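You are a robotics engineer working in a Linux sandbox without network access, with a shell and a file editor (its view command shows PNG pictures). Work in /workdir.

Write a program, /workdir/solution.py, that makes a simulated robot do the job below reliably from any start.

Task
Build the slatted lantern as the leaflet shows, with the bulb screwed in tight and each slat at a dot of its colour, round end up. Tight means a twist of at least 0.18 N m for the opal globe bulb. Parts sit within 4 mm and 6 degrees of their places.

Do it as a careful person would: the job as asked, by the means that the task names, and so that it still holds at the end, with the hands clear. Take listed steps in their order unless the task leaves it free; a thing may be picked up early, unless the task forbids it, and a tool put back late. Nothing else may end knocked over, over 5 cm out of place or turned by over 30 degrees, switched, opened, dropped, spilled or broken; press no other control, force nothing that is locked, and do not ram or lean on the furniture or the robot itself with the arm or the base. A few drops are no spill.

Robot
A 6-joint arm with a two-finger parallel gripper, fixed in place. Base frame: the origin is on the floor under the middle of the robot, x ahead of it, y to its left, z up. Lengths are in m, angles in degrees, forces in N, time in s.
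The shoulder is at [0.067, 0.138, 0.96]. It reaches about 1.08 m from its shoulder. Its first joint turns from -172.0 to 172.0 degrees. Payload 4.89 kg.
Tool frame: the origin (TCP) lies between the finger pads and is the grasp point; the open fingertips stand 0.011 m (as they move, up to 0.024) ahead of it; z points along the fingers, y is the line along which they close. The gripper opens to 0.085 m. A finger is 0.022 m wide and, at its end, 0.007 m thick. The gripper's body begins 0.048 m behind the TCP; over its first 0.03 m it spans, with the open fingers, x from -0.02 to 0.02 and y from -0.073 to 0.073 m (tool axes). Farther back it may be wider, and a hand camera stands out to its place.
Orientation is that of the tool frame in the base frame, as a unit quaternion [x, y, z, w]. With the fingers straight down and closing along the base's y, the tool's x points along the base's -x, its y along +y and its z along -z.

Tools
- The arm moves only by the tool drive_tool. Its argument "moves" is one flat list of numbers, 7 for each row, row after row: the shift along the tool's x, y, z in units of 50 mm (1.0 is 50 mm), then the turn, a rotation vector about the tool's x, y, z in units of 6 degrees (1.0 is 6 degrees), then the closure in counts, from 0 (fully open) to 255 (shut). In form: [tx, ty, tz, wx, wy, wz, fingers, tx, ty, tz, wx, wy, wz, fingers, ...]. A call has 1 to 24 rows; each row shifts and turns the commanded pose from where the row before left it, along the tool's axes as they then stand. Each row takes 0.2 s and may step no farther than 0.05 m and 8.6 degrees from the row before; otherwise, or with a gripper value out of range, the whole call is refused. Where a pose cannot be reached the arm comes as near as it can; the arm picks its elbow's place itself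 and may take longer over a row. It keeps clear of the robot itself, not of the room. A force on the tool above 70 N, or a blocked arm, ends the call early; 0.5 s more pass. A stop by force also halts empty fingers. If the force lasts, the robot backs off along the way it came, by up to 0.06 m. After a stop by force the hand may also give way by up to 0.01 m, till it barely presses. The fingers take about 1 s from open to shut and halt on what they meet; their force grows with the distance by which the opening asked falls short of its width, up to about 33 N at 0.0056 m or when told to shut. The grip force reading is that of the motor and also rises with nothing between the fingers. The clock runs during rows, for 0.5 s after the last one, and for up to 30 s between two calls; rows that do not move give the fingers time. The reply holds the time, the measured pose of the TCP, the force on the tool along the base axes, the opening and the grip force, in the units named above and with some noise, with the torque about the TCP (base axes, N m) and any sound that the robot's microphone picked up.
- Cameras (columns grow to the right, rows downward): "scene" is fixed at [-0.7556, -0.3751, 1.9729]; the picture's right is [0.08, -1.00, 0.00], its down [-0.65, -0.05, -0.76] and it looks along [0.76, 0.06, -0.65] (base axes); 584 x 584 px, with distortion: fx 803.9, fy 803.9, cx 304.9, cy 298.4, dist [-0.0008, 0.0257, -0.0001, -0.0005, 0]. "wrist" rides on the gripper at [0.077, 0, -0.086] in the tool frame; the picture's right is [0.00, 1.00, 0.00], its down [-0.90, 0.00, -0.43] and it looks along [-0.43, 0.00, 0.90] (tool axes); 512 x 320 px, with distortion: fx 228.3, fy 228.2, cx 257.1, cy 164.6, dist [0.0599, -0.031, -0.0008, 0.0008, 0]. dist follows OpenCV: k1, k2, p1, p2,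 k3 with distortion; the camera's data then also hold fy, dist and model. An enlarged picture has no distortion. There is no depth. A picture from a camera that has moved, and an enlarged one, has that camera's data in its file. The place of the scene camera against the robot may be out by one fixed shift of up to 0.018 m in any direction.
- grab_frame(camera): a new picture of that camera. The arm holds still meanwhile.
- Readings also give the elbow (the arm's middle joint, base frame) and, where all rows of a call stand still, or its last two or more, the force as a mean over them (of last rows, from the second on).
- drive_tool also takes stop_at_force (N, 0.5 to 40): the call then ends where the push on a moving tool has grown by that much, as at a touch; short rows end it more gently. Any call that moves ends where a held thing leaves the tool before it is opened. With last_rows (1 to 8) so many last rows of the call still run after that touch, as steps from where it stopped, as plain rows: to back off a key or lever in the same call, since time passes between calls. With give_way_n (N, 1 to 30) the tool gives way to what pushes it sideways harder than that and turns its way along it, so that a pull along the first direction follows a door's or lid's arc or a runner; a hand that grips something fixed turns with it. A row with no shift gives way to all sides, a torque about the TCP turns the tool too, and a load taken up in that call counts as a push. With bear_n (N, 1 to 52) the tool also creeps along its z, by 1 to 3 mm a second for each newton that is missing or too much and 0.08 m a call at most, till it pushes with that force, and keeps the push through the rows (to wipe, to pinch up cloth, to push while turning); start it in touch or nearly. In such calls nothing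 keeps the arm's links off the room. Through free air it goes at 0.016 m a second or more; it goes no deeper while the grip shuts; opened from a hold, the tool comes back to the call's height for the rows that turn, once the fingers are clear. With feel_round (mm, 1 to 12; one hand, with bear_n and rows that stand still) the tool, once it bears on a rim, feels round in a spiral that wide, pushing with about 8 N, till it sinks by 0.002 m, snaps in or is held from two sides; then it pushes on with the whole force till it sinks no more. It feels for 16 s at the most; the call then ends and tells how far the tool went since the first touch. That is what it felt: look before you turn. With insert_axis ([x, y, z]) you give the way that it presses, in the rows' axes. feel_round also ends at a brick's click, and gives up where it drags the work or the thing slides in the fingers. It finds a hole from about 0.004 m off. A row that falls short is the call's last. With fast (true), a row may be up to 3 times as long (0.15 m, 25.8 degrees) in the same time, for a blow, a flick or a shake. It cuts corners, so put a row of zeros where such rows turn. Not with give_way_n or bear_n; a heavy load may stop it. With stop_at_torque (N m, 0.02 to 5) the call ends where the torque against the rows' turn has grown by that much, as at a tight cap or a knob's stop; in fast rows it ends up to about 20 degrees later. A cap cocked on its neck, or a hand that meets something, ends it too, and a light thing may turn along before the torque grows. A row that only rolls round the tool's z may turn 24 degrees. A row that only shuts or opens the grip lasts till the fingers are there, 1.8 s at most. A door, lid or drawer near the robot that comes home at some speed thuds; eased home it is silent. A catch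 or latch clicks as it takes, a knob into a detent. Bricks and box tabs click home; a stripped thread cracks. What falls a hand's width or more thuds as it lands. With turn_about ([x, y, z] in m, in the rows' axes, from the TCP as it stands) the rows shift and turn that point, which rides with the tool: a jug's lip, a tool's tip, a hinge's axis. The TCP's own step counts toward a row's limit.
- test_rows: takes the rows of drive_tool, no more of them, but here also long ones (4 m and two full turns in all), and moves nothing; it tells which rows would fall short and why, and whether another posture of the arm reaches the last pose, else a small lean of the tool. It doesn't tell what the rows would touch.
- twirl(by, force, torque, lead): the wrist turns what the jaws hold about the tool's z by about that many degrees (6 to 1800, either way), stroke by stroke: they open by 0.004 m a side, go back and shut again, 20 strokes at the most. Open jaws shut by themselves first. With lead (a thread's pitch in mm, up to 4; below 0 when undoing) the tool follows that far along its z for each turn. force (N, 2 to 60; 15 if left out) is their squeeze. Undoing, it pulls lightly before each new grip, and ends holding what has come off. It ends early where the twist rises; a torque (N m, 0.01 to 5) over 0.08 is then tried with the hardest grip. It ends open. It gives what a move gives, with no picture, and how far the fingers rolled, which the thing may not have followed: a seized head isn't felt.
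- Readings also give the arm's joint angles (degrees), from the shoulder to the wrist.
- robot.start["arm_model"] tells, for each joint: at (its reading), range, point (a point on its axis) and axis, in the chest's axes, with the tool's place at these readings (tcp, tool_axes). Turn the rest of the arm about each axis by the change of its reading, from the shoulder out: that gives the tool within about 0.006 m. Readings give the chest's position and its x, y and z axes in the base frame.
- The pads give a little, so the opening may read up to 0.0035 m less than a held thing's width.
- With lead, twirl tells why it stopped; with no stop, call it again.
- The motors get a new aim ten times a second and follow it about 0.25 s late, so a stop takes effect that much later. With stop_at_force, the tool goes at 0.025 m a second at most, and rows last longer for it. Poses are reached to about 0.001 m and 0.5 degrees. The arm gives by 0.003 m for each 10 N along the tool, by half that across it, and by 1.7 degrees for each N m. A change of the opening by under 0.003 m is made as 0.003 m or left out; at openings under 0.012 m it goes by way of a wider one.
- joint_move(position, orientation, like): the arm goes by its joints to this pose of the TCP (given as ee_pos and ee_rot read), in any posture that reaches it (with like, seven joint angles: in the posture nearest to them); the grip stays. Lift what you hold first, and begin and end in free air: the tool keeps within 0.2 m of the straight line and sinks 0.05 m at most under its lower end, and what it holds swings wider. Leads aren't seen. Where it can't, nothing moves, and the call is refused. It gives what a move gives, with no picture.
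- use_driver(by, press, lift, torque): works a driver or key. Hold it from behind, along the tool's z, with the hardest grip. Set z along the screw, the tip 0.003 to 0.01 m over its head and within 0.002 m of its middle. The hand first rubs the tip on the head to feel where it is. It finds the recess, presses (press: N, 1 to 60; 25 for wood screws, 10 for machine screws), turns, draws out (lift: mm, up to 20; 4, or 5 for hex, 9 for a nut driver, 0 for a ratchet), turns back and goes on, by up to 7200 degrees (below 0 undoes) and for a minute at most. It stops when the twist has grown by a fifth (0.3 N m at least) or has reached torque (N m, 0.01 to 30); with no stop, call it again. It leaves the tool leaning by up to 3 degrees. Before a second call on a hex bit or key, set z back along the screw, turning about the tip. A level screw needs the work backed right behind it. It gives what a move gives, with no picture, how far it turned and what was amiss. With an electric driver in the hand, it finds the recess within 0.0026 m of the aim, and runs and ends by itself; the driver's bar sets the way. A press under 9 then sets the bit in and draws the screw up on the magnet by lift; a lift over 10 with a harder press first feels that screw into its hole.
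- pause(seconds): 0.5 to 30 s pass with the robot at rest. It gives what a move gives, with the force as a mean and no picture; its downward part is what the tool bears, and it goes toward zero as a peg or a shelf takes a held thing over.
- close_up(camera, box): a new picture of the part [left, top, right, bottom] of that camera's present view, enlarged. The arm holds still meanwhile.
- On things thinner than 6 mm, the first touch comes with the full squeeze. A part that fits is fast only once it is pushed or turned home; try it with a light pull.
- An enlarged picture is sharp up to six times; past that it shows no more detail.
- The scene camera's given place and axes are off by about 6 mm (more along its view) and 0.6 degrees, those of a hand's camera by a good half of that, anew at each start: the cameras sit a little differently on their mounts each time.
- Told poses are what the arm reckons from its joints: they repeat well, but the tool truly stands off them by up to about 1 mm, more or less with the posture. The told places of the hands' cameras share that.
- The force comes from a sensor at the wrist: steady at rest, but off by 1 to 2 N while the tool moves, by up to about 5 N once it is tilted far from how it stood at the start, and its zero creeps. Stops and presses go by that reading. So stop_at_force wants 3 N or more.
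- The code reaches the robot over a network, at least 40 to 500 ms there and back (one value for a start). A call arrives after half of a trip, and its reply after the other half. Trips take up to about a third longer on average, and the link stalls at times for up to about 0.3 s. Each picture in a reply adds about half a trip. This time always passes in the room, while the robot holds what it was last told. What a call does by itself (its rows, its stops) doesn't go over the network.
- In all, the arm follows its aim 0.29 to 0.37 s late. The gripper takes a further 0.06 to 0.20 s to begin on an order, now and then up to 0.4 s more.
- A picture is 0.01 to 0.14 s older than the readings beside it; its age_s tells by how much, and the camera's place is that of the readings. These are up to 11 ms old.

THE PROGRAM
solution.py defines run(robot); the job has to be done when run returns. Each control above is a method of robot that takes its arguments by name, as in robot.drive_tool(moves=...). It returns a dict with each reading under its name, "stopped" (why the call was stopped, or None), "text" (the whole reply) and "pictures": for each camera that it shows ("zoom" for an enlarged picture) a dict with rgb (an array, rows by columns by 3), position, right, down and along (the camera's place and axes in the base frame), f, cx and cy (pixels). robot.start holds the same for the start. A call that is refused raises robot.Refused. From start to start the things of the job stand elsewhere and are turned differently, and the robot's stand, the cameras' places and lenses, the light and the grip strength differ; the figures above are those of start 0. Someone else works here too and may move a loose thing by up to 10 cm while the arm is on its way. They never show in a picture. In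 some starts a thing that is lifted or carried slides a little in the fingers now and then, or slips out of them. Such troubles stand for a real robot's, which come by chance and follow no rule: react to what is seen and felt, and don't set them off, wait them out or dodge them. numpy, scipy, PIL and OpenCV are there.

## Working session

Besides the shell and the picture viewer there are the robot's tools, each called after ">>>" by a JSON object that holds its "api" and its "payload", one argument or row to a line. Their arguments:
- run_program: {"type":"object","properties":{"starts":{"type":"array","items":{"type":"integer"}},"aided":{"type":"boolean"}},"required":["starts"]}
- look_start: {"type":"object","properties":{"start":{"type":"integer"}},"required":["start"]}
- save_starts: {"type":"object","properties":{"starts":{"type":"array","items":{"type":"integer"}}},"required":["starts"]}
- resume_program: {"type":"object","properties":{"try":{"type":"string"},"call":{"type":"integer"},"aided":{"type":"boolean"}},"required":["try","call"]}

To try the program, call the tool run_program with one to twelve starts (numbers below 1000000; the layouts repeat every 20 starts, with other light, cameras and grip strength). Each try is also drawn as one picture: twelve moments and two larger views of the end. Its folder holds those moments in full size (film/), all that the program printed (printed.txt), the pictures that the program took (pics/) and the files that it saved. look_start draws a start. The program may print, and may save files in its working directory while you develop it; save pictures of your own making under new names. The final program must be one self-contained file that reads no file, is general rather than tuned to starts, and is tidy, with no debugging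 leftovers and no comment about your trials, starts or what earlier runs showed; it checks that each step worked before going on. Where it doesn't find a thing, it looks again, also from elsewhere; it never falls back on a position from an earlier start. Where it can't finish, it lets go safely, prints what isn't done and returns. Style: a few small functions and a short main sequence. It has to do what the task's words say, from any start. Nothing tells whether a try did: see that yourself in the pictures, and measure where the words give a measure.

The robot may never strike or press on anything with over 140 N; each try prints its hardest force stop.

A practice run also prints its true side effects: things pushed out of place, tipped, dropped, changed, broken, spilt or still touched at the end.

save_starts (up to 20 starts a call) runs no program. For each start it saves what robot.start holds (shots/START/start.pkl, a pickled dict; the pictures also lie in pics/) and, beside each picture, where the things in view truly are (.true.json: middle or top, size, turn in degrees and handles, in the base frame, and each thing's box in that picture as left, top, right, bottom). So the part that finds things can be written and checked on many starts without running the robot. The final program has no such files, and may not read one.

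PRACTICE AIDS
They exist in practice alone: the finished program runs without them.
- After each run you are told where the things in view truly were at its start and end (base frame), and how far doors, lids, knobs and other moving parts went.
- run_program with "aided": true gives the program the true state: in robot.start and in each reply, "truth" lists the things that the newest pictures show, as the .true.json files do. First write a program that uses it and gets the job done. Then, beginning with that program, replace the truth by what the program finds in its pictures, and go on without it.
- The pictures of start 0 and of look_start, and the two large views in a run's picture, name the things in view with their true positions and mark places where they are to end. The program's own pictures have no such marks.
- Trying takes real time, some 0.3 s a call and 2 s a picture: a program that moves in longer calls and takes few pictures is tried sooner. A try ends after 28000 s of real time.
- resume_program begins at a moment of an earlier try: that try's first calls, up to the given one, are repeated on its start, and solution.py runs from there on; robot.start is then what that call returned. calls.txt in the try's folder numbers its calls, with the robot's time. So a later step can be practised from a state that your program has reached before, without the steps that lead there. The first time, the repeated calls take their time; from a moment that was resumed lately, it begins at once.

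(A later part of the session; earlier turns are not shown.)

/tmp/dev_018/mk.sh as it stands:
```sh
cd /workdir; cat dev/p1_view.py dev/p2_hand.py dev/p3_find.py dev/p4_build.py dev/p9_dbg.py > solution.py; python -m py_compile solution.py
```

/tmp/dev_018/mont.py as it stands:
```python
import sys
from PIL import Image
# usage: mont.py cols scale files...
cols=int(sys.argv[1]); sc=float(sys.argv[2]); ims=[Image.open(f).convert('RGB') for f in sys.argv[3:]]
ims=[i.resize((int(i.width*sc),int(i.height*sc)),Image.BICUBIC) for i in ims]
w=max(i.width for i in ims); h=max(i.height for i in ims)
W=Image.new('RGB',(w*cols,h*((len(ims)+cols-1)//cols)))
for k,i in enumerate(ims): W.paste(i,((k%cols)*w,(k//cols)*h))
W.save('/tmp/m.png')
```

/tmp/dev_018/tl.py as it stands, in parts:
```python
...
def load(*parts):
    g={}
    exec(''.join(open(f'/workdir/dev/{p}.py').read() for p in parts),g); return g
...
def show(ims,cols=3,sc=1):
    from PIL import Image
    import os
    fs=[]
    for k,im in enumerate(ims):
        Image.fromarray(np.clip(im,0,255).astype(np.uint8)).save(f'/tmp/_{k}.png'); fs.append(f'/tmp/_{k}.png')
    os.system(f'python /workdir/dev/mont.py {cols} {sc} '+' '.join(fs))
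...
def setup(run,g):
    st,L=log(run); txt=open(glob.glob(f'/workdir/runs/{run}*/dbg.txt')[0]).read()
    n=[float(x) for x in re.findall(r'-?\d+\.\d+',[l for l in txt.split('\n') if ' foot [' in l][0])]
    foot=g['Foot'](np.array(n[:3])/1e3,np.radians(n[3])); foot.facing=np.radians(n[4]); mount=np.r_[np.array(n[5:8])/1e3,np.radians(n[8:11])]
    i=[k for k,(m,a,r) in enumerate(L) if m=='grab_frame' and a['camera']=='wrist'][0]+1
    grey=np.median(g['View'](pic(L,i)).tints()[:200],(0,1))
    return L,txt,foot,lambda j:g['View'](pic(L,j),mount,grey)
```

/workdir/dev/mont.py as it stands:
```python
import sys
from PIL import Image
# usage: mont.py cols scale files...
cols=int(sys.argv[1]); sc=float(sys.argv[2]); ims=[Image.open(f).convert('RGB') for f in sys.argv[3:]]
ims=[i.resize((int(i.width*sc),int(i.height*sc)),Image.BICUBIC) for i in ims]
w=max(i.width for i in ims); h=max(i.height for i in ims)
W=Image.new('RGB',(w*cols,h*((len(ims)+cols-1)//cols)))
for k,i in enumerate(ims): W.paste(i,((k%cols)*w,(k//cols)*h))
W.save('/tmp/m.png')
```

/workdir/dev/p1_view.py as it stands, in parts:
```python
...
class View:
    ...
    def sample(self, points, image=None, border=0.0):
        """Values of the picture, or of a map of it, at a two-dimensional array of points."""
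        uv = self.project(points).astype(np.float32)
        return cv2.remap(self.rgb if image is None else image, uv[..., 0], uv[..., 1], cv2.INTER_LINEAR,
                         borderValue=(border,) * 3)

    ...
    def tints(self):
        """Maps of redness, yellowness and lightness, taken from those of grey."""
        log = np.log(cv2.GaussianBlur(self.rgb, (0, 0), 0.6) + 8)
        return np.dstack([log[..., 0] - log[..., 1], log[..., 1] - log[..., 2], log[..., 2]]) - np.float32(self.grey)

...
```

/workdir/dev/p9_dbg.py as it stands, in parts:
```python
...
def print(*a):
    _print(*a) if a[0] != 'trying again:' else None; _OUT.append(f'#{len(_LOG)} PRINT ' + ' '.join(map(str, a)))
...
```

View /tmp/m.png

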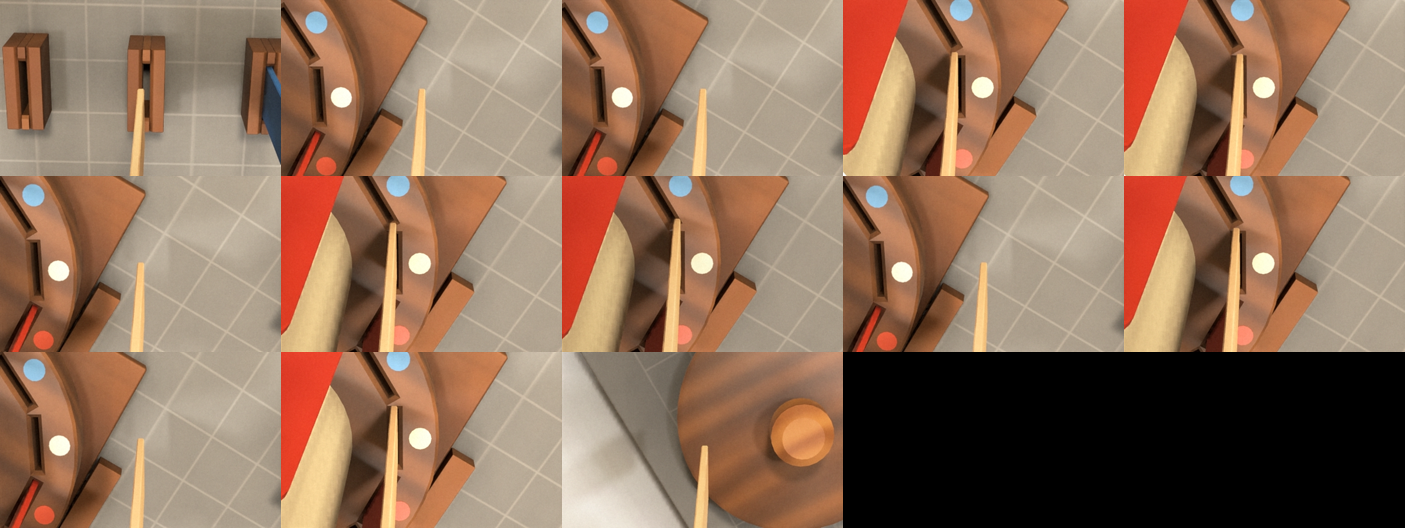

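```bash
cd /workdir/dev; cat > /tmp/tips.py <<'EOF'
from tl import *
from scipy.spatial.transform import Rotation as R
g=load('p1_view'); out=[]
for d in sorted(glob.glob('/workdir/runs/0[23]*')):
    run=d.split('/')[-1]
    if int(run[:3]) not in (22,25,26,36) and run not in('029_start5','029_start19'): continue
    try: L,txt,foot,view=setup(run,g)
    except Exception as e: continue
    col=None; k=0
    for l in txt.split('\n'):
        m=re.match(r'#(\d+) SLOT \d+ (\w+)',l)
        if m: col=m[2]; k+=1; n=0; reach=.14
        m=re.match(r'#(\d+) tip (\S+) (\S+) (\S+) (\S+)',l)
        if m:
            i=int(m[1]); reach=float(m[2])/1e3; j=max(j for j in range(i) if 'ee_pos' in L[j][2]); r=L[j][2]; place=np.array(r['ee_pos']); turn=R.from_quat(r['ee_rot'])
            ahead,aside=turn.apply(np.eye(3)[:2]); corner=place+turn.apply([.009,0,reach]); v=view(i)
            along,across=np.arange(-0.027,0.027,0.0002),np.arange(-0.009,0.009,0.0001)
            P=corner+along[:,None,None]*ahead+across[:,None]*aside
            out.append(dict(run=run,i=i,col=col,k=k,n=n,old=(float(m[3]),float(m[4])),T=v.sample(P,v.tints()).astype(np.float16),rgb=v.sample(P).astype(np.uint8))); n+=1
pickle.dump(out,open('/tmp/tips.pkl','wb')); print(len(out),len({o['run'] for o in out}))
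EOF
/tmp/py /tmp/tips.py; cat > /tmp/a.py <<'EOF'
from tl import *
O=pickle.load(open('/tmp/tips.pkl','rb'))
for o in O:
    if o['run']=='036_start37' and o['i']==208:
        T=o['T'].astype(float); print(T[5:150:10,90:98].mean(1).T); print(o['rgb'][5:150:20,90:98].mean(1).T); print(T[5:150:20,40:48].mean(1).T)
for c in ('red','plain','blue'):
    A=np.array([o['old'][0] for o in O if o['col']==c and o['n']==2]); print(c,len(A),np.percentile(A,[0,2,10,50,90,98,100]))
EOF
/tmp/py /tmp/a.py
```

```text
0 0Traceback (most recent call last):
  File "/tmp/a.py", line 7, in <module>
    A=np.array([o['old'][0] for o in O if o['col']==c and o['n']==2]); print(c,len(A),np.percentile(A,[0,2,10,50,90,98,100]))
                                                                                      ~~~~~~~~~~~~~^^^^^^^^^^^^^^^^^^^^^^^^^
    return _quantile_unchecked(
        a, q, axis, out, overwrite_input, method, keepdims, weights)
    return _ureduce(a,
                    func=_quantile_ureduce_func,
    ...<5 lines>...
                    overwrite_input=overwrite_input,
                    method=method)
    r = func(a, **kwargs)
    result = _quantile(arr,
                       quantiles=q,
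    ...<2 lines>...
                       out=out,
                       weights=wgt)
    slices_having_nans = np.isnan(arr[-1, ...])
                                  ~~~^^^^^^^^^
IndexError: index -1 is out of bounds for axis 0 with size 0
```

```bash
cd /workdir/dev; sed -i "s/g=load('p1_view')/g=load('p1_view','p2_hand')/" /tmp/tips.py; /tmp/py /tmp/tips.py; /tmp/py /tmp/a.py 2>&1 | tail -20
```

```text
760 21
[[ 0.14  0.13  0.12  0.1   0.1   0.1   0.1   0.1   0.12  0.14  0.15  0.15  0.16  0.    0.  ]
 [ 0.28  0.29  0.28  0.27  0.27  0.28  0.28  0.29  0.3   0.3   0.32  0.32  0.33  0.    0.  ]
 [ 0.    0.    0.02  0.04  0.04  0.05  0.05  0.04  0.01 -0.01 -0.04 -0.05 -0.07  0.11  0.11]]
[[253.38 252.62 252.62 254.5  254.25 253.75 251.62 184.25]
 [204.12 208.62 211.75 214.38 209.75 202.62 198.62 171.25]
 [135.88 139.88 142.75 143.88 137.5  130.12 126.25 153.5 ]]
[[ 0.01  0.01  0.01  0.01  0.01  0.01  0.    0.01]
 [ 0.01  0.02  0.01  0.02  0.01  0.    0.01 -0.  ]
 [ 0.03 -0.   -0.02 -0.02 -0.07 -0.04  0.02  0.01]]
red 83 [-2.8  -2.4  -1.96 -0.8  -0.    0.4   0.8 ]
plain 82 [-3.8  -1.95 -1.58 -0.4   0.2   0.6   0.6 ]
blue 81 [-3.6  -2.88 -2.   -1.2  -0.4   0.28  0.6 ]
```

```bash
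cd /workdir/dev; cat > /tmp/a.py <<'EOF'
from tl import *
from scipy import ndimage
O=pickle.load(open('/tmp/tips.pkl','rb'))
def old(T):
    tints=T.astype(np.float32)*[1,1,.5]
    root = ndimage.uniform_filter1d(tints[:25].mean(0), 8, axis=0)
    ridge = np.min([np.linalg.norm(root - np.roll(root, side, 0), axis=1) for side in (-24, 24)] + [np.hypot(*root.T[:2])], 0)
    column = ndimage.gaussian_filter1d(ridge, 4).argmax()
    alike = ndimage.uniform_filter(np.exp(-((tints - root[column]) ** 2).sum(-1) / (0.08 + ridge[column] / 4) ** 2), (3, 6))
    return column,alike,root,ridge
S=[o for o in O if o['run']=='036_start37' and o['i'] in(205,208,210)]+sorted([o for o in O if o['run']!='036_start37'],key=lambda o:o['old'][0])[:3]+sorted(O,key=lambda o:-o['old'][0])[:8]
ims=[]
for o in S:
    c,a,root,ridge=old(o['T']); im=o['rgb'].copy(); cv2.circle(im,(int(o['old'][1]*10+90),int(o['old'][0]*5+135)),3,(0,255,0),-1); im[:8,c]=255
    ims.append(np.vstack([im,np.dstack([a*255]*3)])); print(o['run'],o['i'],o['col'],o['old'],root[c])
show(ims,7,1)
EOF
/tmp/py /tmp/a.py
```

```text
036_start37 205 plain (-4.8, 0.19) [0.12 0.27 0.  ]
036_start37 208 plain (-6.8, 0.33) [0.09 0.26 0.04]
036_start37 210 plain (-3.8, 0.47) [0.1  0.26 0.03]
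036_start24 438 blue (-19.2, -8.07) [ 0.99  0.37 -0.82]
036_start33 249 plain (-7.2, -0.97) [ 0.22  0.35 -0.09]
036_start25 370 blue (-3.6, 1.13) [-0.46 -0.33  0.03]
036_start37 137 red (4.2, -0.01) [ 1.16  0.36 -0.62]
026_start7 262 plain (4.0, -0.54) [ 0.13  0.31 -0.01]
036_start21 177 red (2.2, 0.96) [ 1.14  0.32 -0.61]
036_start21 169 red (1.4, 0.49) [ 1.13  0.32 -0.55]
026_start5 206 plain (1.0, -0.65) [0.06 0.29 0.04]
029_start5 1129 plain (1.0, -0.27) [ 0.16  0.33 -0.05]
036_start21 269 plain (1.0, 0.87) [0.17 0.34 0.02]
036_start21 529 plain (1.0, 0.55) [0.1  0.25 0.1 ]
```

View /tmp/m.png

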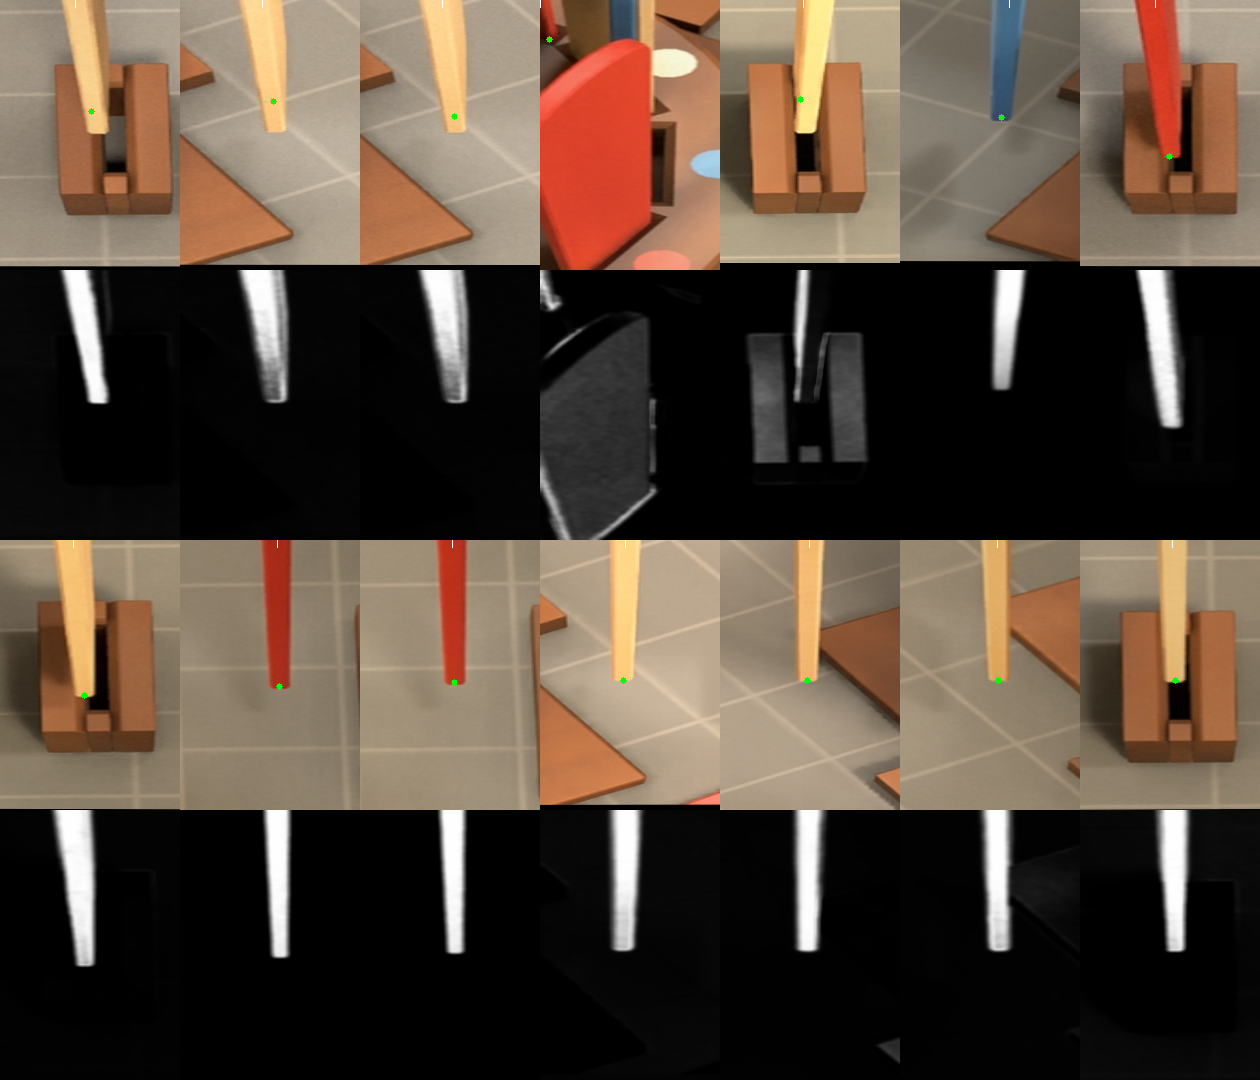

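```bash
cd /workdir/dev; cat > /tmp/a.py <<'EOF'
from tl import *
from scipy import ndimage
O=[o for o in pickle.load(open('/tmp/tips.pkl','rb')) if (o['run'],o['i'])!=('036_start24',438)]
along, across = np.arange(-0.027, 0.027, 0.0002), np.arange(-0.009, 0.009, 0.0001)
def new(T):
    tints=T.astype(np.float32)*[1,1,.5]
    root = ndimage.uniform_filter1d(tints[:25].mean(0), 14, axis=0)
    ridge = np.min([np.linalg.norm(root - np.roll(root, side, 0), axis=1) for side in (-32, 32)] + [np.hypot(*root.T[:2])], 0)
    column = ndimage.gaussian_filter1d(ridge, 6).argmax()
    alike = ndimage.uniform_filter(np.exp(-((tints - root[column]) ** 2).sum(-1) / (0.12 + ridge[column] / 5) ** 2), (3, 6))
    alike *= np.abs(across - across[column]) < 0.002 + (along[:, None] - along[0]) / 12
    end = np.cumsum(alike.max(1) - 0.5).argmax()
    weight = np.clip(alike[end - 15:end - 4].mean(0) - 0.3, 0, 0.25)
    return along[end]*1e3, weight @ across / weight.sum()*1e3, ridge[column]
for o in O: o['new']=new(o['T'])
for key in ('old','new'):
    D=np.array([[b[key][0]-a[key][0],b[key][1]-a[key][1]] for a,b in zip(O,O[1:]) if a['n']==1 and b['n']==2]); print(key,'1-2',np.percentile(abs(D),[50,95,99,100],0).T)
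    D=np.array([[b[key][0]-a[key][0],b[key][1]-a[key][1]] for a,b in zip(O,O[1:]) if a['n']==0 and b['n']==1]); print(key,'0-1',np.percentile(abs(D),[50,95,99,100],0).T)
for c in ('red','plain','blue'):
    D=np.array([np.array(o['new'][:2])-o['old'] for o in O if o['col']==c and o['n']==2]); print(c,np.percentile(D,[1,50,99],0).T, min(o['new'][2] for o in O if o['col']==c))
S=sorted(O,key=lambda o:-abs(o['new'][0]-o['old'][0])-5*abs(o['new'][1]-o['old'][1]))[:14]; ims=[]
for o in S:
    im=o['rgb'].copy()
    for k,c in (('old',(0,255,0)),('new',(0,0,255))): cv2.circle(im,(int(o[k][1]*10+90),int(o[k][0]*5+135)),2,c,-1)
    ims.append(im)
show(ims,7,1)
EOF
/tmp/py /tmp/a.py
```

```text
old 1-2 [[0.   0.4  1.4  3.  ]
 [0.02 0.23 0.49 0.91]]
old 0-1 [[0.4  1.2  3.23 7.4 ]
 [0.44 1.28 1.89 1.94]]
new 1-2 [[0.   0.35 1.22 1.6 ]
 [ nan  nan  nan  nan]]
new 0-1 [[ 0.4   1.    4.65 10.2 ]
 [  nan   nan   nan   nan]]
red [[-0.2  -0.    0.04]
 [-0.03 -0.01  0.02]] 0.3638378119382839
plain [[-0.   -0.    4.04]
 [  nan   nan   nan]] 0.23940950904002822
blue [[-0.   -0.    0.2 ]
 [-0.03 -0.01  0.02]] 0.4093016077373965/tmp/a.py:14: RuntimeWarning: invalid value encountered in scalar divide
  return along[end]*1e3, weight @ across / weight.sum()*1e3, ridge[column]
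```

View /tmp/m.png

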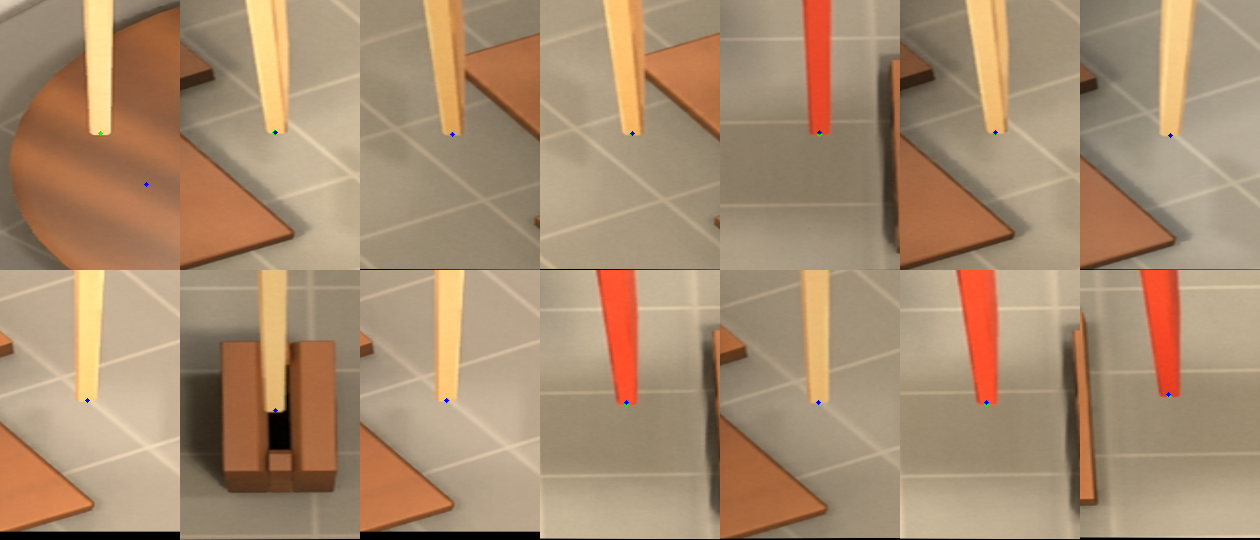

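```bash
cd /workdir; ls; ls dev; wc -l dev/p*.py; cat dev/mk.sh; cat /tmp/a.py
```

```text
__pycache__
dev
pics
runs
shots
solution.py
start0
base.py
cal0.py
ev.sh
mk.sh
mont.py
old
p1_view.py
p2_hand.py
p3_find.py
p3b_fallen.py
p4_build.py
p9_dbg.py
pics.py
replay.py
rv.sh
tl.py
x_pinch.py
x_push.py
x_resume.py
x_round.py
x_rounds.py
  180 dev/p1_view.py
  212 dev/p2_hand.py
  160 dev/p3_find.py
  212 dev/p3b_fallen.py
  444 dev/p4_build.py
   66 dev/p9_dbg.py
    9 dev/pics.py
 1283 total
cd /workdir; cat dev/p1_view.py dev/p2_hand.py dev/p3_find.py dev/p3b_fallen.py dev/p4_build.py $3 dev/p9_dbg.py | sed "s/DROP_RATE/${1:-0}/; s/TEST_LIST/$2/" > solution.py; python -m py_compile solution.py
from tl import *
from scipy import ndimage
O=[o for o in pickle.load(open('/tmp/tips.pkl','rb')) if (o['run'],o['i'])!=('036_start24',438)]
along, across = np.arange(-0.027, 0.027, 0.0002), np.arange(-0.009, 0.009, 0.0001)
def new(T):
    tints=T.astype(np.float32)*[1,1,.5]
    root = ndimage.uniform_filter1d(tints[:25].mean(0), 14, axis=0)
    ridge = np.min([np.linalg.norm(root - np.roll(root, side, 0), axis=1) for side in (-32, 32)] + [np.hypot(*root.T[:2])], 0)
    column = ndimage.gaussian_filter1d(ridge, 6).argmax()
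    alike = ndimage.uniform_filter(np.exp(-((tints - root[column]) ** 2).sum(-1) / (0.12 + ridge[column] / 5) ** 2), (3, 6))
    alike *= np.abs(across - across[column]) < 0.002 + (along[:, None] - along[0]) / 12
    end = np.cumsum(alike.max(1) - 0.5).argmax()
    weight = np.clip(alike[end - 15:end - 4].mean(0) - 0.3, 0, 0.25)
    return along[end]*1e3, weight @ across / weight.sum()*1e3, ridge[column]
for o in O: o['new']=new(o['T'])
for key in ('old','new'):
    D=np.array([[b[key][0]-a[key][0],b[key][1]-a[key][1]] for a,b in zip(O,O[1:]) if a['n']==1 and b['n']==2]); print(key,'1-2',np.percentile(abs(D),[50,95,99,100],0).T)
    D=np.array([[b[key][0]-a[key][0],b[key][1]-a[key][1]] for a,b in zip(O,O[1:]) if a['n']==0 and b['n']==1]); print(key,'0-1',np.percentile(abs(D),[50,95,99,100],0).T)
for c in ('red','plain','blue'):
    D=np.array([np.array(o['new'][:2])-o['old'] for o in O if o['col']==c and o['n']==2]); print(c,np.percentile(D,[1,50,99],0).T, min(o['new'][2] for o in O if o['col']==c))
S=sorted(O,key=lambda o:-abs(o['new'][0]-o['old'][0])-5*abs(o['new'][1]-o['old'][1]))[:14]; ims=[]
for o in S:
    im=o['rgb'].copy()
    for k,c in (('old',(0,255,0)),('new',(0,0,255))): cv2.circle(im,(int(o[k][1]*10+90),int(o[k][0]*5+135)),2,c,-1)
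    ims.append(im)
show(ims,7,1)
```

```bash
cd /workdir; cat dev/p1_view.py dev/p2_hand.py
```

```text
"""Builds the slatted lantern: bulb, diffuser tube, red, plain and blue slats, lid."""
from collections import namedtuple
from itertools import product

import cv2
import numpy as np
from scipy import ndimage
from scipy.optimize import least_squares, minimize
from scipy.sparse.csgraph import dijkstra
from scipy.spatial import KDTree
from scipy.spatial.transform import Rotation

# The kit's measures in metres; heights count from the board.
DECK, DOT_RING, DOT_R, SLOT_RING, SLOT_DEPTH = 0.028, 0.050, 0.0036, 0.042, 0.022
SLAT_L, SLAT_W, SLAT_T, HOLDER_TOP, KNOB_R, KNOB_TOP = 0.150, 0.018, 0.002, 0.022, 0.012, 0.046
SLAT_REACH, TIP_HEIGHT, THREAD_PITCH, BULB_TWIST = 0.140, 0.050, 2.8, 0.25
GRIP_DEPTH, PROP_LENGTH, PUSH = 0.005, 0.095, 0.05
BOARD_AHEAD, BOARD_HALF = -0.010, np.array([0.150, 0.370])
COLOURS = ("red", "plain", "blue")

# A round part is found by a rim of this radius, at one height when it stands ready and at another when fitted.
# Its tint falls from the band's inner radius to the outer one. It is gripped this far over the rim, where it has
# this width, by an opening of squeeze. It goes down by its entry and is pushed till it is within slack of its seat.
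Round = namedtuple("Round", "name radius ready fitted tint band grip width squeeze entry push slack")
BULB = Round("bulb", 0.018, 0.047, 0.091, (0, 0, 1), (0.014, 0.024), 0.005, 0.0337, 0.0283, 0.044, 10, 0.008)
TUBE = Round("tube", 0.026, 0.100, 0.126, (0, 0, -1), (0.0225, 0.027), -0.020, 0.0563, 0.0517, 0.115, 5, 0.024)
LID = Round("lid", 0.0495, 0.017, 0.159, (1, 0, 0), (0.045, 0.055), 0.0315, 0.0238, 0.0, 0.040, 5, 0.003)

# The hand: widest opening, reach of the shut fingertips, and the camera in tool axes.
OPEN, FINGERTIP = 0.085, 0.0235
LENS = np.array([0.077, 0.0, -0.087])
LENS_AXES = np.array([[0.0, 1.0, 0.0], [-0.9025, 0.0, -0.4307], [-0.4307, 0.0, 0.9025]])
UP = np.array([0.0, 0.0, 1.0])

# The wrist's three joints: how far each lies from the one before, counted from the TCP, and their half size.
WRIST_BACK, WRIST_IN, WRIST_RIGHT, WRIST_R = 0.242, 0.100, 0.130, 0.060

# The shut hand's half thickness and half width along its z, and how much of the opening adds to that width.
HAND_Z, HAND_X, HAND_Y, HAND_SPREAD = np.array([
    (-0.300, 0.050, 0.050, 0.0), (-0.140, 0.058, 0.042, 0.0), (-0.095, 0.058, 0.045, 0.0), (-0.070, 0.030, 0.063, 0.15),
    (-0.025, 0.020, 0.031, 0.5), (0.000, 0.012, 0.016, 0.5), (0.015, 0.011, 0.012, 0.5), (FINGERTIP, 0.011, 0.008, 0.5)]).T


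class Trouble(Exception):
    """A step could not be done."""


# ---------------------------------------------------------------- geometry and pictures

def heading(angle):
    """Level unit vector(s) at these angles in radians."""
    angle = np.asarray(angle, float)
    return np.stack([np.cos(angle), np.sin(angle), np.zeros_like(angle)], -1)


def downward(yaw, pitch=0.0, roll=0.0):
    """Fingers down, with the camera looking towards yaw."""
    return Rotation.from_euler("ZYX", [yaw, np.pi + pitch, roll])


def nearest_turn(angle, wanted, period):
    """The angle, give or take whole periods, that lies nearest to the wanted one."""
    return wanted + (angle - wanted + period / 2) % period - period / 2


def level_grid(middle, half, step):
    """Points of a level square round the middle, as rows (y) by columns (x)."""
    x, y = np.meshgrid(*[np.arange(-half, half + step / 2, step)] * 2)
    return np.stack([x, y, np.zeros_like(x)], -1) + middle


class View:
    """A picture with its camera; mount is the camera's offset and turn from its told pose."""

    def __init__(self, picture, mount=np.zeros(6), grey=np.zeros(3)):
        self.picture, self.grey = picture, grey
        self.rgb = picture["rgb"].astype(np.float32)
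        self.told = Rotation.from_matrix(np.array([picture[k] for k in ("right", "down", "along")]).T)
        self.focal = np.array([picture["f"], picture.get("fy", picture["f"])])
        self.centre = np.array([picture["cx"], picture["cy"]])
        self.dist = np.array(picture.get("dist", np.zeros(5)), float)
        self.remount(mount)

    def remount(self, mount):
        self.place = self.picture["position"] + self.told.apply(mount[:3])
        self.axes = (self.told * Rotation.from_rotvec(mount[3:6])).as_matrix()
        return self

    def project(self, points):
        local = (points - self.place) @ self.axes
        x, y = np.moveaxis(np.clip(local[..., :2] / np.maximum(local[..., 2:], 1e-3), -1.6, 1.6), -1, 0)
        k1, k2, p1, p2, k3 = self.dist
        r2 = x * x + y * y
        k = 1 + r2 * (k1 + r2 * (k2 + r2 * k3))
        bent = [x * k + 2 * p1 * x * y + p2 * (r2 + 2 * x * x), y * k + p1 * (r2 + 2 * y * y) + 2 * p2 * x * y]
        return np.stack(bent, -1) * self.focal + self.centre

    def sample(self, points, image=None, border=0.0):
        """Values of the picture, or of a map of it, at a two-dimensional array of points."""
        uv = self.project(points).astype(np.float32)
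        return cv2.remap(self.rgb if image is None else image, uv[..., 0], uv[..., 1], cv2.INTER_LINEAR,
                         borderValue=(border,) * 3)

    def on_level(self, point, z):
        """Where the line of sight through the point meets this height."""
        return self.place + (point - self.place) * (z - self.place[2]) / (point[2] - self.place[2])

    def tints(self):
        """Maps of redness, yellowness and lightness, taken from those of grey."""
        log = np.log(cv2.GaussianBlur(self.rgb, (0, 0), 0.6) + 8)
        return np.dstack([log[..., 0] - log[..., 1], log[..., 1] - log[..., 2], log[..., 2]]) - np.float32(self.grey)

    def shows(self, points, margin=2):
        uv = self.project(points)
        return ((uv > margin) & (uv < np.array(self.rgb.shape[1::-1]) - 1 - margin)).all(-1)

    def unhidden(self, points):
        """Which points lie well inside the hand camera's picture and clear of the fingers."""
        local = (points - self.place) @ self.axes
        return self.shows(points, 16) & (local[..., 1] < 0.18 * local[..., 2])


def fit_circle(view, centre, radius, reach, normal=UP, image=None, rays=36):
    """Fits the sharpest round edge, or the steepest fall of a map, near a circle: centre, radius, misfit."""
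    turn = Rotation.align_vectors([normal], [UP])[0]
    flat = heading(np.arange(rays) * 2 * np.pi / rays)
    spokes, rows = turn.apply(flat), np.arange(rays)
    radii = radius + np.linspace(-reach, reach, 41)
    for _ in range(3):
        profile = view.sample(centre + spokes[:, None] * radii[:, None], image)
        slope = -ndimage.gaussian_filter1d(profile, 2, axis=1, order=1, mode="nearest")
        slope = np.linalg.norm(slope, axis=2) if image is None else slope
        k = slope[:, 1:-1].argmax(1) + 1
        before, peak, after = slope[rows, k - 1], slope[rows, k], slope[rows, k + 1]
        between = np.clip((before - after) / (2 * (before - 2 * peak + after) - 1e-9), -1, 1)
        found = radii[k] + between * reach / 20
        fit = least_squares(lambda p: (flat[:, :2] @ p[:2] + p[2] - found) / reach, [0, 0, radius],
                            loss="cauchy", f_scale=0.05, x_scale=reach)
        centre = centre + turn.apply([fit.x[0], fit.x[1], 0])
    return centre, fit.x[2], np.median(np.abs(fit.fun)) * reach


# ---------------------------------------------------------------- the foot

def ring_points(centre, angle, radius=DOT_RING):
    return centre + radius * heading(angle + np.arange(12) * np.pi / 6)


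def ring_match(view, middle, half, step):
    """The best match of twelve light dots on brown wood in a level square: score, centre, angle."""
    grid = level_grid(middle, half + 0.06, step)
    log = cv2.GaussianBlur(np.log(view.sample(grid, border=128.0) + 12), (0, 0), 0.0013 / step)
    around = np.zeros((2 * int(0.01 / step) + 1,) * 2, np.uint8)
    cv2.circle(around, (len(around) // 2,) * 2, int(round(0.0075 / step)), 1)
    dot = np.clip((log[..., 2] - cv2.dilate(log[..., 2], around)) / 0.2, 0, 1)
    brown = np.clip(cv2.filter2D(log[..., 0] - log[..., 1], -1, around / around.sum()) / 0.25, 0, 1)
    dot = cv2.GaussianBlur(cv2.dilate(dot * brown, np.ones((2 * int(0.002 / step) + 1,) * 2)), (0, 0), 0.0015 / step)
    edge = int(0.056 / step)
    size = len(dot) - 2 * edge
    best = (-np.inf,)
    for angle in np.radians(np.arange(0, 30, 2.0)):
        shifts = np.rint(ring_points(0, angle)[:, :2] / step).astype(int) + edge
        score = sum(dot[y:y + size, x:x + size] for x, y in shifts) / 12
        row, column = np.unravel_index(score.argmax(), score.shape)
        if score[row, column] > best[0]:
            best = score[row, column], grid[row + edge, column + edge], angle
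    return best


def search_ring(view, middle, half, heights, step):
    """Tries the heights along the line of sight through the middle."""
    return max((ring_match(view, view.on_level(middle, z), half, step) for z in heights), key=lambda match: match[0])


def measure_dots(view, centre, angle):
    """Pixels of the twelve dots near their expected places, and which of them were seen well."""
    expected = ring_points(centre, angle)
    fits = [fit_circle(view, dot, DOT_R, 0.002) for dot in expected]
    good = np.array([misfit < 0.00018 and abs(radius - DOT_R) < 0.0004 for _, radius, misfit in fits])
    return view.project(np.array([fit[0] for fit in fits])), good & view.shows(expected, 8)


# ---------------------------------------------------------------- the hand

class Hand:
    """The arm, its gripper and its camera. It keeps count of the commanded pose."""

    def __init__(self, robot):
        self.robot, self.reading = robot, robot.start
        self.aim, self.aim_turn = self.place, self.turn
        self.opening = OPEN
        self.mount, self.grey = np.zeros(6), np.zeros(3)

    place = property(lambda self: np.array(self.reading["ee_pos"], float))
    turn = property(lambda self: Rotation.from_quat(self.reading["ee_rot"]))
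    width = property(lambda self: self.reading["gripper_width"])
    force = property(lambda self: np.array(self.reading["contact_force"], float))

    def take_reading(self, reading, stopped):
        """The arm rests within a small step of its command; a stop moves the command to the arm."""
        self.reading = reading
        if stopped:
            self.aim = self.place
            if "row's line" not in stopped:
                self.aim_turn = self.turn
        self.aim = self.place + np.clip(self.aim - self.place, -0.0009, 0.0009)
        lag = np.clip((self.aim_turn * self.turn.inv()).as_rotvec(), -0.0065, 0.0065)
        self.aim_turn = Rotation.from_rotvec(lag) * self.turn

    def drive(self, rows, **options):
        """Runs rows of shift and turn; returns why they were stopped, or None."""
        closure = float(np.clip(255 * (1 - self.opening / OPEN), 0, 255))
        for first in range(0, len(rows), 24):
            moves = [float(x) for row in rows[first:first + 24] for x in (*row, closure)]
            reading = self.robot.drive_tool(moves=moves, **options)
            stopped = reading["stopped"] or ("out of reach" if "out of reach" in reading["text"] else None)
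            if stopped:
                break
        self.take_reading(reading, stopped)
        return stopped

    def plan(self, places, turn, step, sweep):
        """Rows for straight lines through the places. The turn is made on the longest, never past the wrist's stop."""
        angles = np.array([(r * downward(0).inv()).as_euler("ZYX") for r in (self.aim_turn, turn)])
        angles[:, 0] = nearest_turn(angles[:, 0], np.radians(self.reading["joint angles"][0]), 2 * np.pi)
        legs = np.diff([self.aim, *places], axis=0)
        lengths = np.linalg.norm(legs, axis=1)
        rows, now, before = [], angles[0], self.aim_turn
        for k, leg in enumerate(legs):
            swing = (angles[1] - angles[0]) * (k == lengths.argmax())
            count = int(max(1, np.ceil(lengths[k] / step), np.ceil(np.abs(swing).sum() / np.radians(sweep))))
            for _ in range(count):
                now = now + swing / count
                after = Rotation.from_euler("ZYX", now) * downward(0)
                rows.append([*before.inv().apply(leg / count) / 0.05, *(before.inv() * after).as_rotvec(degrees=True) / 6])
                before = after
        return rows

    def reaches(self, *places, turn):
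        moves = [float(x) for row in self.plan(places, turn, 0.25, 30) for x in (*row, 0)]
        return "every row is in reach" in self.robot.test_rows(moves=moves)["text"]

    def move(self, *places, turn=None, step=0.04, rest=2, **options):
        """Moves through the places; returns why it stopped, or None."""
        turn = self.aim_turn if turn is None else turn
        rows = self.plan(places, turn, step, 8)
        self.aim, self.aim_turn = np.array(places[-1], float), turn
        return self.drive(rows + [[0] * 6] * rest, **options)

    def go(self, *places, **options):
        """A move through free air, which has to arrive."""
        stopped = self.move(*places, **options)
        if not stopped and np.linalg.norm(self.place - places[-1]) > 0.002:
            stopped = self.move(places[-1], **options)
        if stopped or np.linalg.norm(self.place - places[-1]) > 0.004:
            raise Trouble(f"the hand did not arrive ({stopped})")

    def feel(self, place, force, step=0.002):
        """Creeps towards a place; tells whether it touched something on the way."""
        before = self.force
        return bool(self.move(place, step=step, stop_at_force=force)) or np.linalg.norm(self.force - before) > force

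    def at_height(self, z):
        return np.array([*self.aim[:2], z])

    def travel(self, place, turn, height, **options):
        """Up to the height, across, and down to the place."""
        height = max(height, place[2])
        corners = [self.at_height(height)] if self.aim[2] < height - 0.002 else []
        self.go(*corners, np.array([*place[:2], height]), turn=turn, rest=1 if height > place[2] else 3, **options)
        if height > place[2]:
            self.go(place, rest=3, **options)

    def grip(self, opening):
        self.opening = opening
        self.drive([[0] * 6])
        return self.width

    def look(self, point=None, zoom=1):
        """A picture from the hand, enlarged round a point if one is given."""
        if point is None:
            return View(self.robot.grab_frame(camera="wrist")["pictures"]["wrist"], self.mount, self.grey)
        whole = dict(self.robot.start["pictures"]["wrist"], position=self.place + self.turn.apply(LENS))
        whole.update(zip(("right", "down", "along"), self.turn.apply(LENS_AXES)))
        size = np.array(whole["rgb"].shape[1::-1])
        half = size / zoom / 2
        middle = np.clip(View(whole, self.mount).project(point), half, size - half)
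        box = [float(x) for x in (*(middle - half), *(middle + half))]
        return View(self.robot.close_up(camera="wrist", box=box)["pictures"]["zoom"], self.mount, self.grey)


# ---------------------------------------------------------------- finding the foot

class Foot:
    """The middle of the foot's deck, the angle of its first dot and the colours of all dots."""

    def __init__(self, centre, angle):
        self.centre, self.angle = centre, angle
        self.colours, self.facing = None, np.arctan2(centre[1], centre[0])

    board = property(lambda self: self.centre[2] - DECK)

    def point(self, ahead=0.0, left=0.0, height=0.0):
        """A point by its place from the foot and its height over the board."""
        return (self.centre + ahead * heading(self.facing) + left * heading(self.facing + np.pi / 2)
                + (height - DECK) * UP)

    def angle_of(self, slot):
        return self.angle + slot * np.pi / 6

    def slot(self, slot, radius=SLOT_RING):
        """The middle of a slot's mouth, or a point on the same spoke."""
        return self.centre + radius * heading(self.angle_of(slot))


def spot_foot(hand):
    """A rough place of the foot: from the scene camera, else from the hand's camera sweeping round."""
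    for _ in range(2):
        view = View(hand.robot.grab_frame(camera="scene")["pictures"]["scene"])
        middle = view.on_level(view.place + view.axes[:, 2], 0.8)
        score, centre, angle = search_ring(view, middle, 0.5, np.arange(0.6, 1.0, 0.03), 0.002)
        if score > 0.4:
            yield Foot(centre, angle)
        for yaw in np.radians([-40, 0, 40, 0, -40, -80]):
            hand.move(0.5 * heading(yaw) + 1.2 * UP, turn=downward(yaw))
            middle = 0.6 * heading(yaw) + 0.8 * UP
            score, centre, angle = search_ring(hand.look(), middle, 0.35, np.arange(0.6, 1.0, 0.015), 0.002)
            if score > 0.4:
                yield Foot(centre, angle)


def sight_dots(hand, foot, zoom, slack, depth=0.0):
    """Looks at the ring of dots from where the hand is; returns the view, pixels and their quality."""
    view = hand.look(foot.centre, zoom)
    heights = foot.centre[2] + np.arange(-depth, depth + 1e-6, 0.005)
    score, centre, angle = search_ring(view, foot.centre, slack, heights, 0.001)
    pixels, good = measure_dots(view, centre, nearest_turn(angle, foot.angle, np.pi / 6))
    if score < 0.3 or good.sum() < 6:
        raise Trouble("the foot's dots are not to be seen")
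    return view, pixels, good


def adjust(hand, foot, sights, with_mount):
    """Fits the foot's pose, and if asked the camera's mount, to the dots that were sighted."""
    def misfit(p):
        mount = p[4:] if with_mount else hand.mount
        return np.concatenate([(view.remount(mount).project(ring_points(p[:3], p[3])) - pixels)[good].ravel()
                               for view, pixels, good in sights] + [p[4:] / 0.02])

    guess = np.r_[foot.centre, foot.angle, hand.mount if with_mount else []]
    fit = least_squares(misfit, guess, loss="soft_l1", f_scale=0.5, x_scale=0.001)
    if np.median(np.abs(fit.fun)) > 1.0:
        raise Trouble("the views of the foot do not agree")
    foot.centre, foot.angle = fit.x[:3], fit.x[3]
    if with_mount:
        hand.mount = fit.x[4:]


def read_dots(foot, sights):
    """The four bluest dots are blue, the four reddest red, the others plain."""
    patches = ring_points(foot.centre, foot.angle)[:, None] + 0.0015 * heading(np.arange(6))
    log = np.median([np.log(view.sample(patches).mean(1) + 5) for view, _, _ in sights], axis=0)
    colours = np.array(["plain"] * 12)
    colours[np.argsort(log[:, 0] - log[:, 1])[-4:]] = "red"
    colours[np.argsort(log[:, 2] - log[:, 0])[-4:]] = "blue"
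    return list(colours)


def measure_foot(hand, foot):
    """Measures the foot, and with it the hand camera, from several sides."""
    hand.travel(foot.point(height=0.34), downward(foot.facing), foot.board + 0.34)
    adjust(hand, foot, [sight_dots(hand, foot, 2, 0.07, 0.08)], False)
    hand.grey = hand.grey + np.median(hand.look().tints()[:200], axis=(0, 1))
    sights = []
    for yaw, pitch, roll, aside in ((-1.6, 0, 0, 0), (0, 0, 0, 0.14), (0, 0, 0.35, 0), (0, -0.3, 0, 0),
                                    (0, 0, -0.35, 0), (0, 0, 0, -0.14), (1.6, 0, 0, 0)):
        turn = downward(foot.facing + yaw, pitch, roll)
        hand.move(foot.centre - turn.apply([0, aside, 0.2]), turn=turn, rest=4)
        sights.append(sight_dots(hand, foot, 2.6, 0.015, 0.01))
    adjust(hand, foot, sights, True)
    foot.colours = read_dots(foot, sights)
    foot.facing = nearest_turn(foot.angle_of(foot.colours.index("red")), foot.facing, np.pi / 2)


def find_foot(hand):
    for foot in spot_foot(hand):
        try:
            measure_foot(hand, foot)
            return foot
        except Trouble as trouble:
            print("looking for the foot again:", trouble)
    raise Trouble("the lantern's foot was not found")
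```

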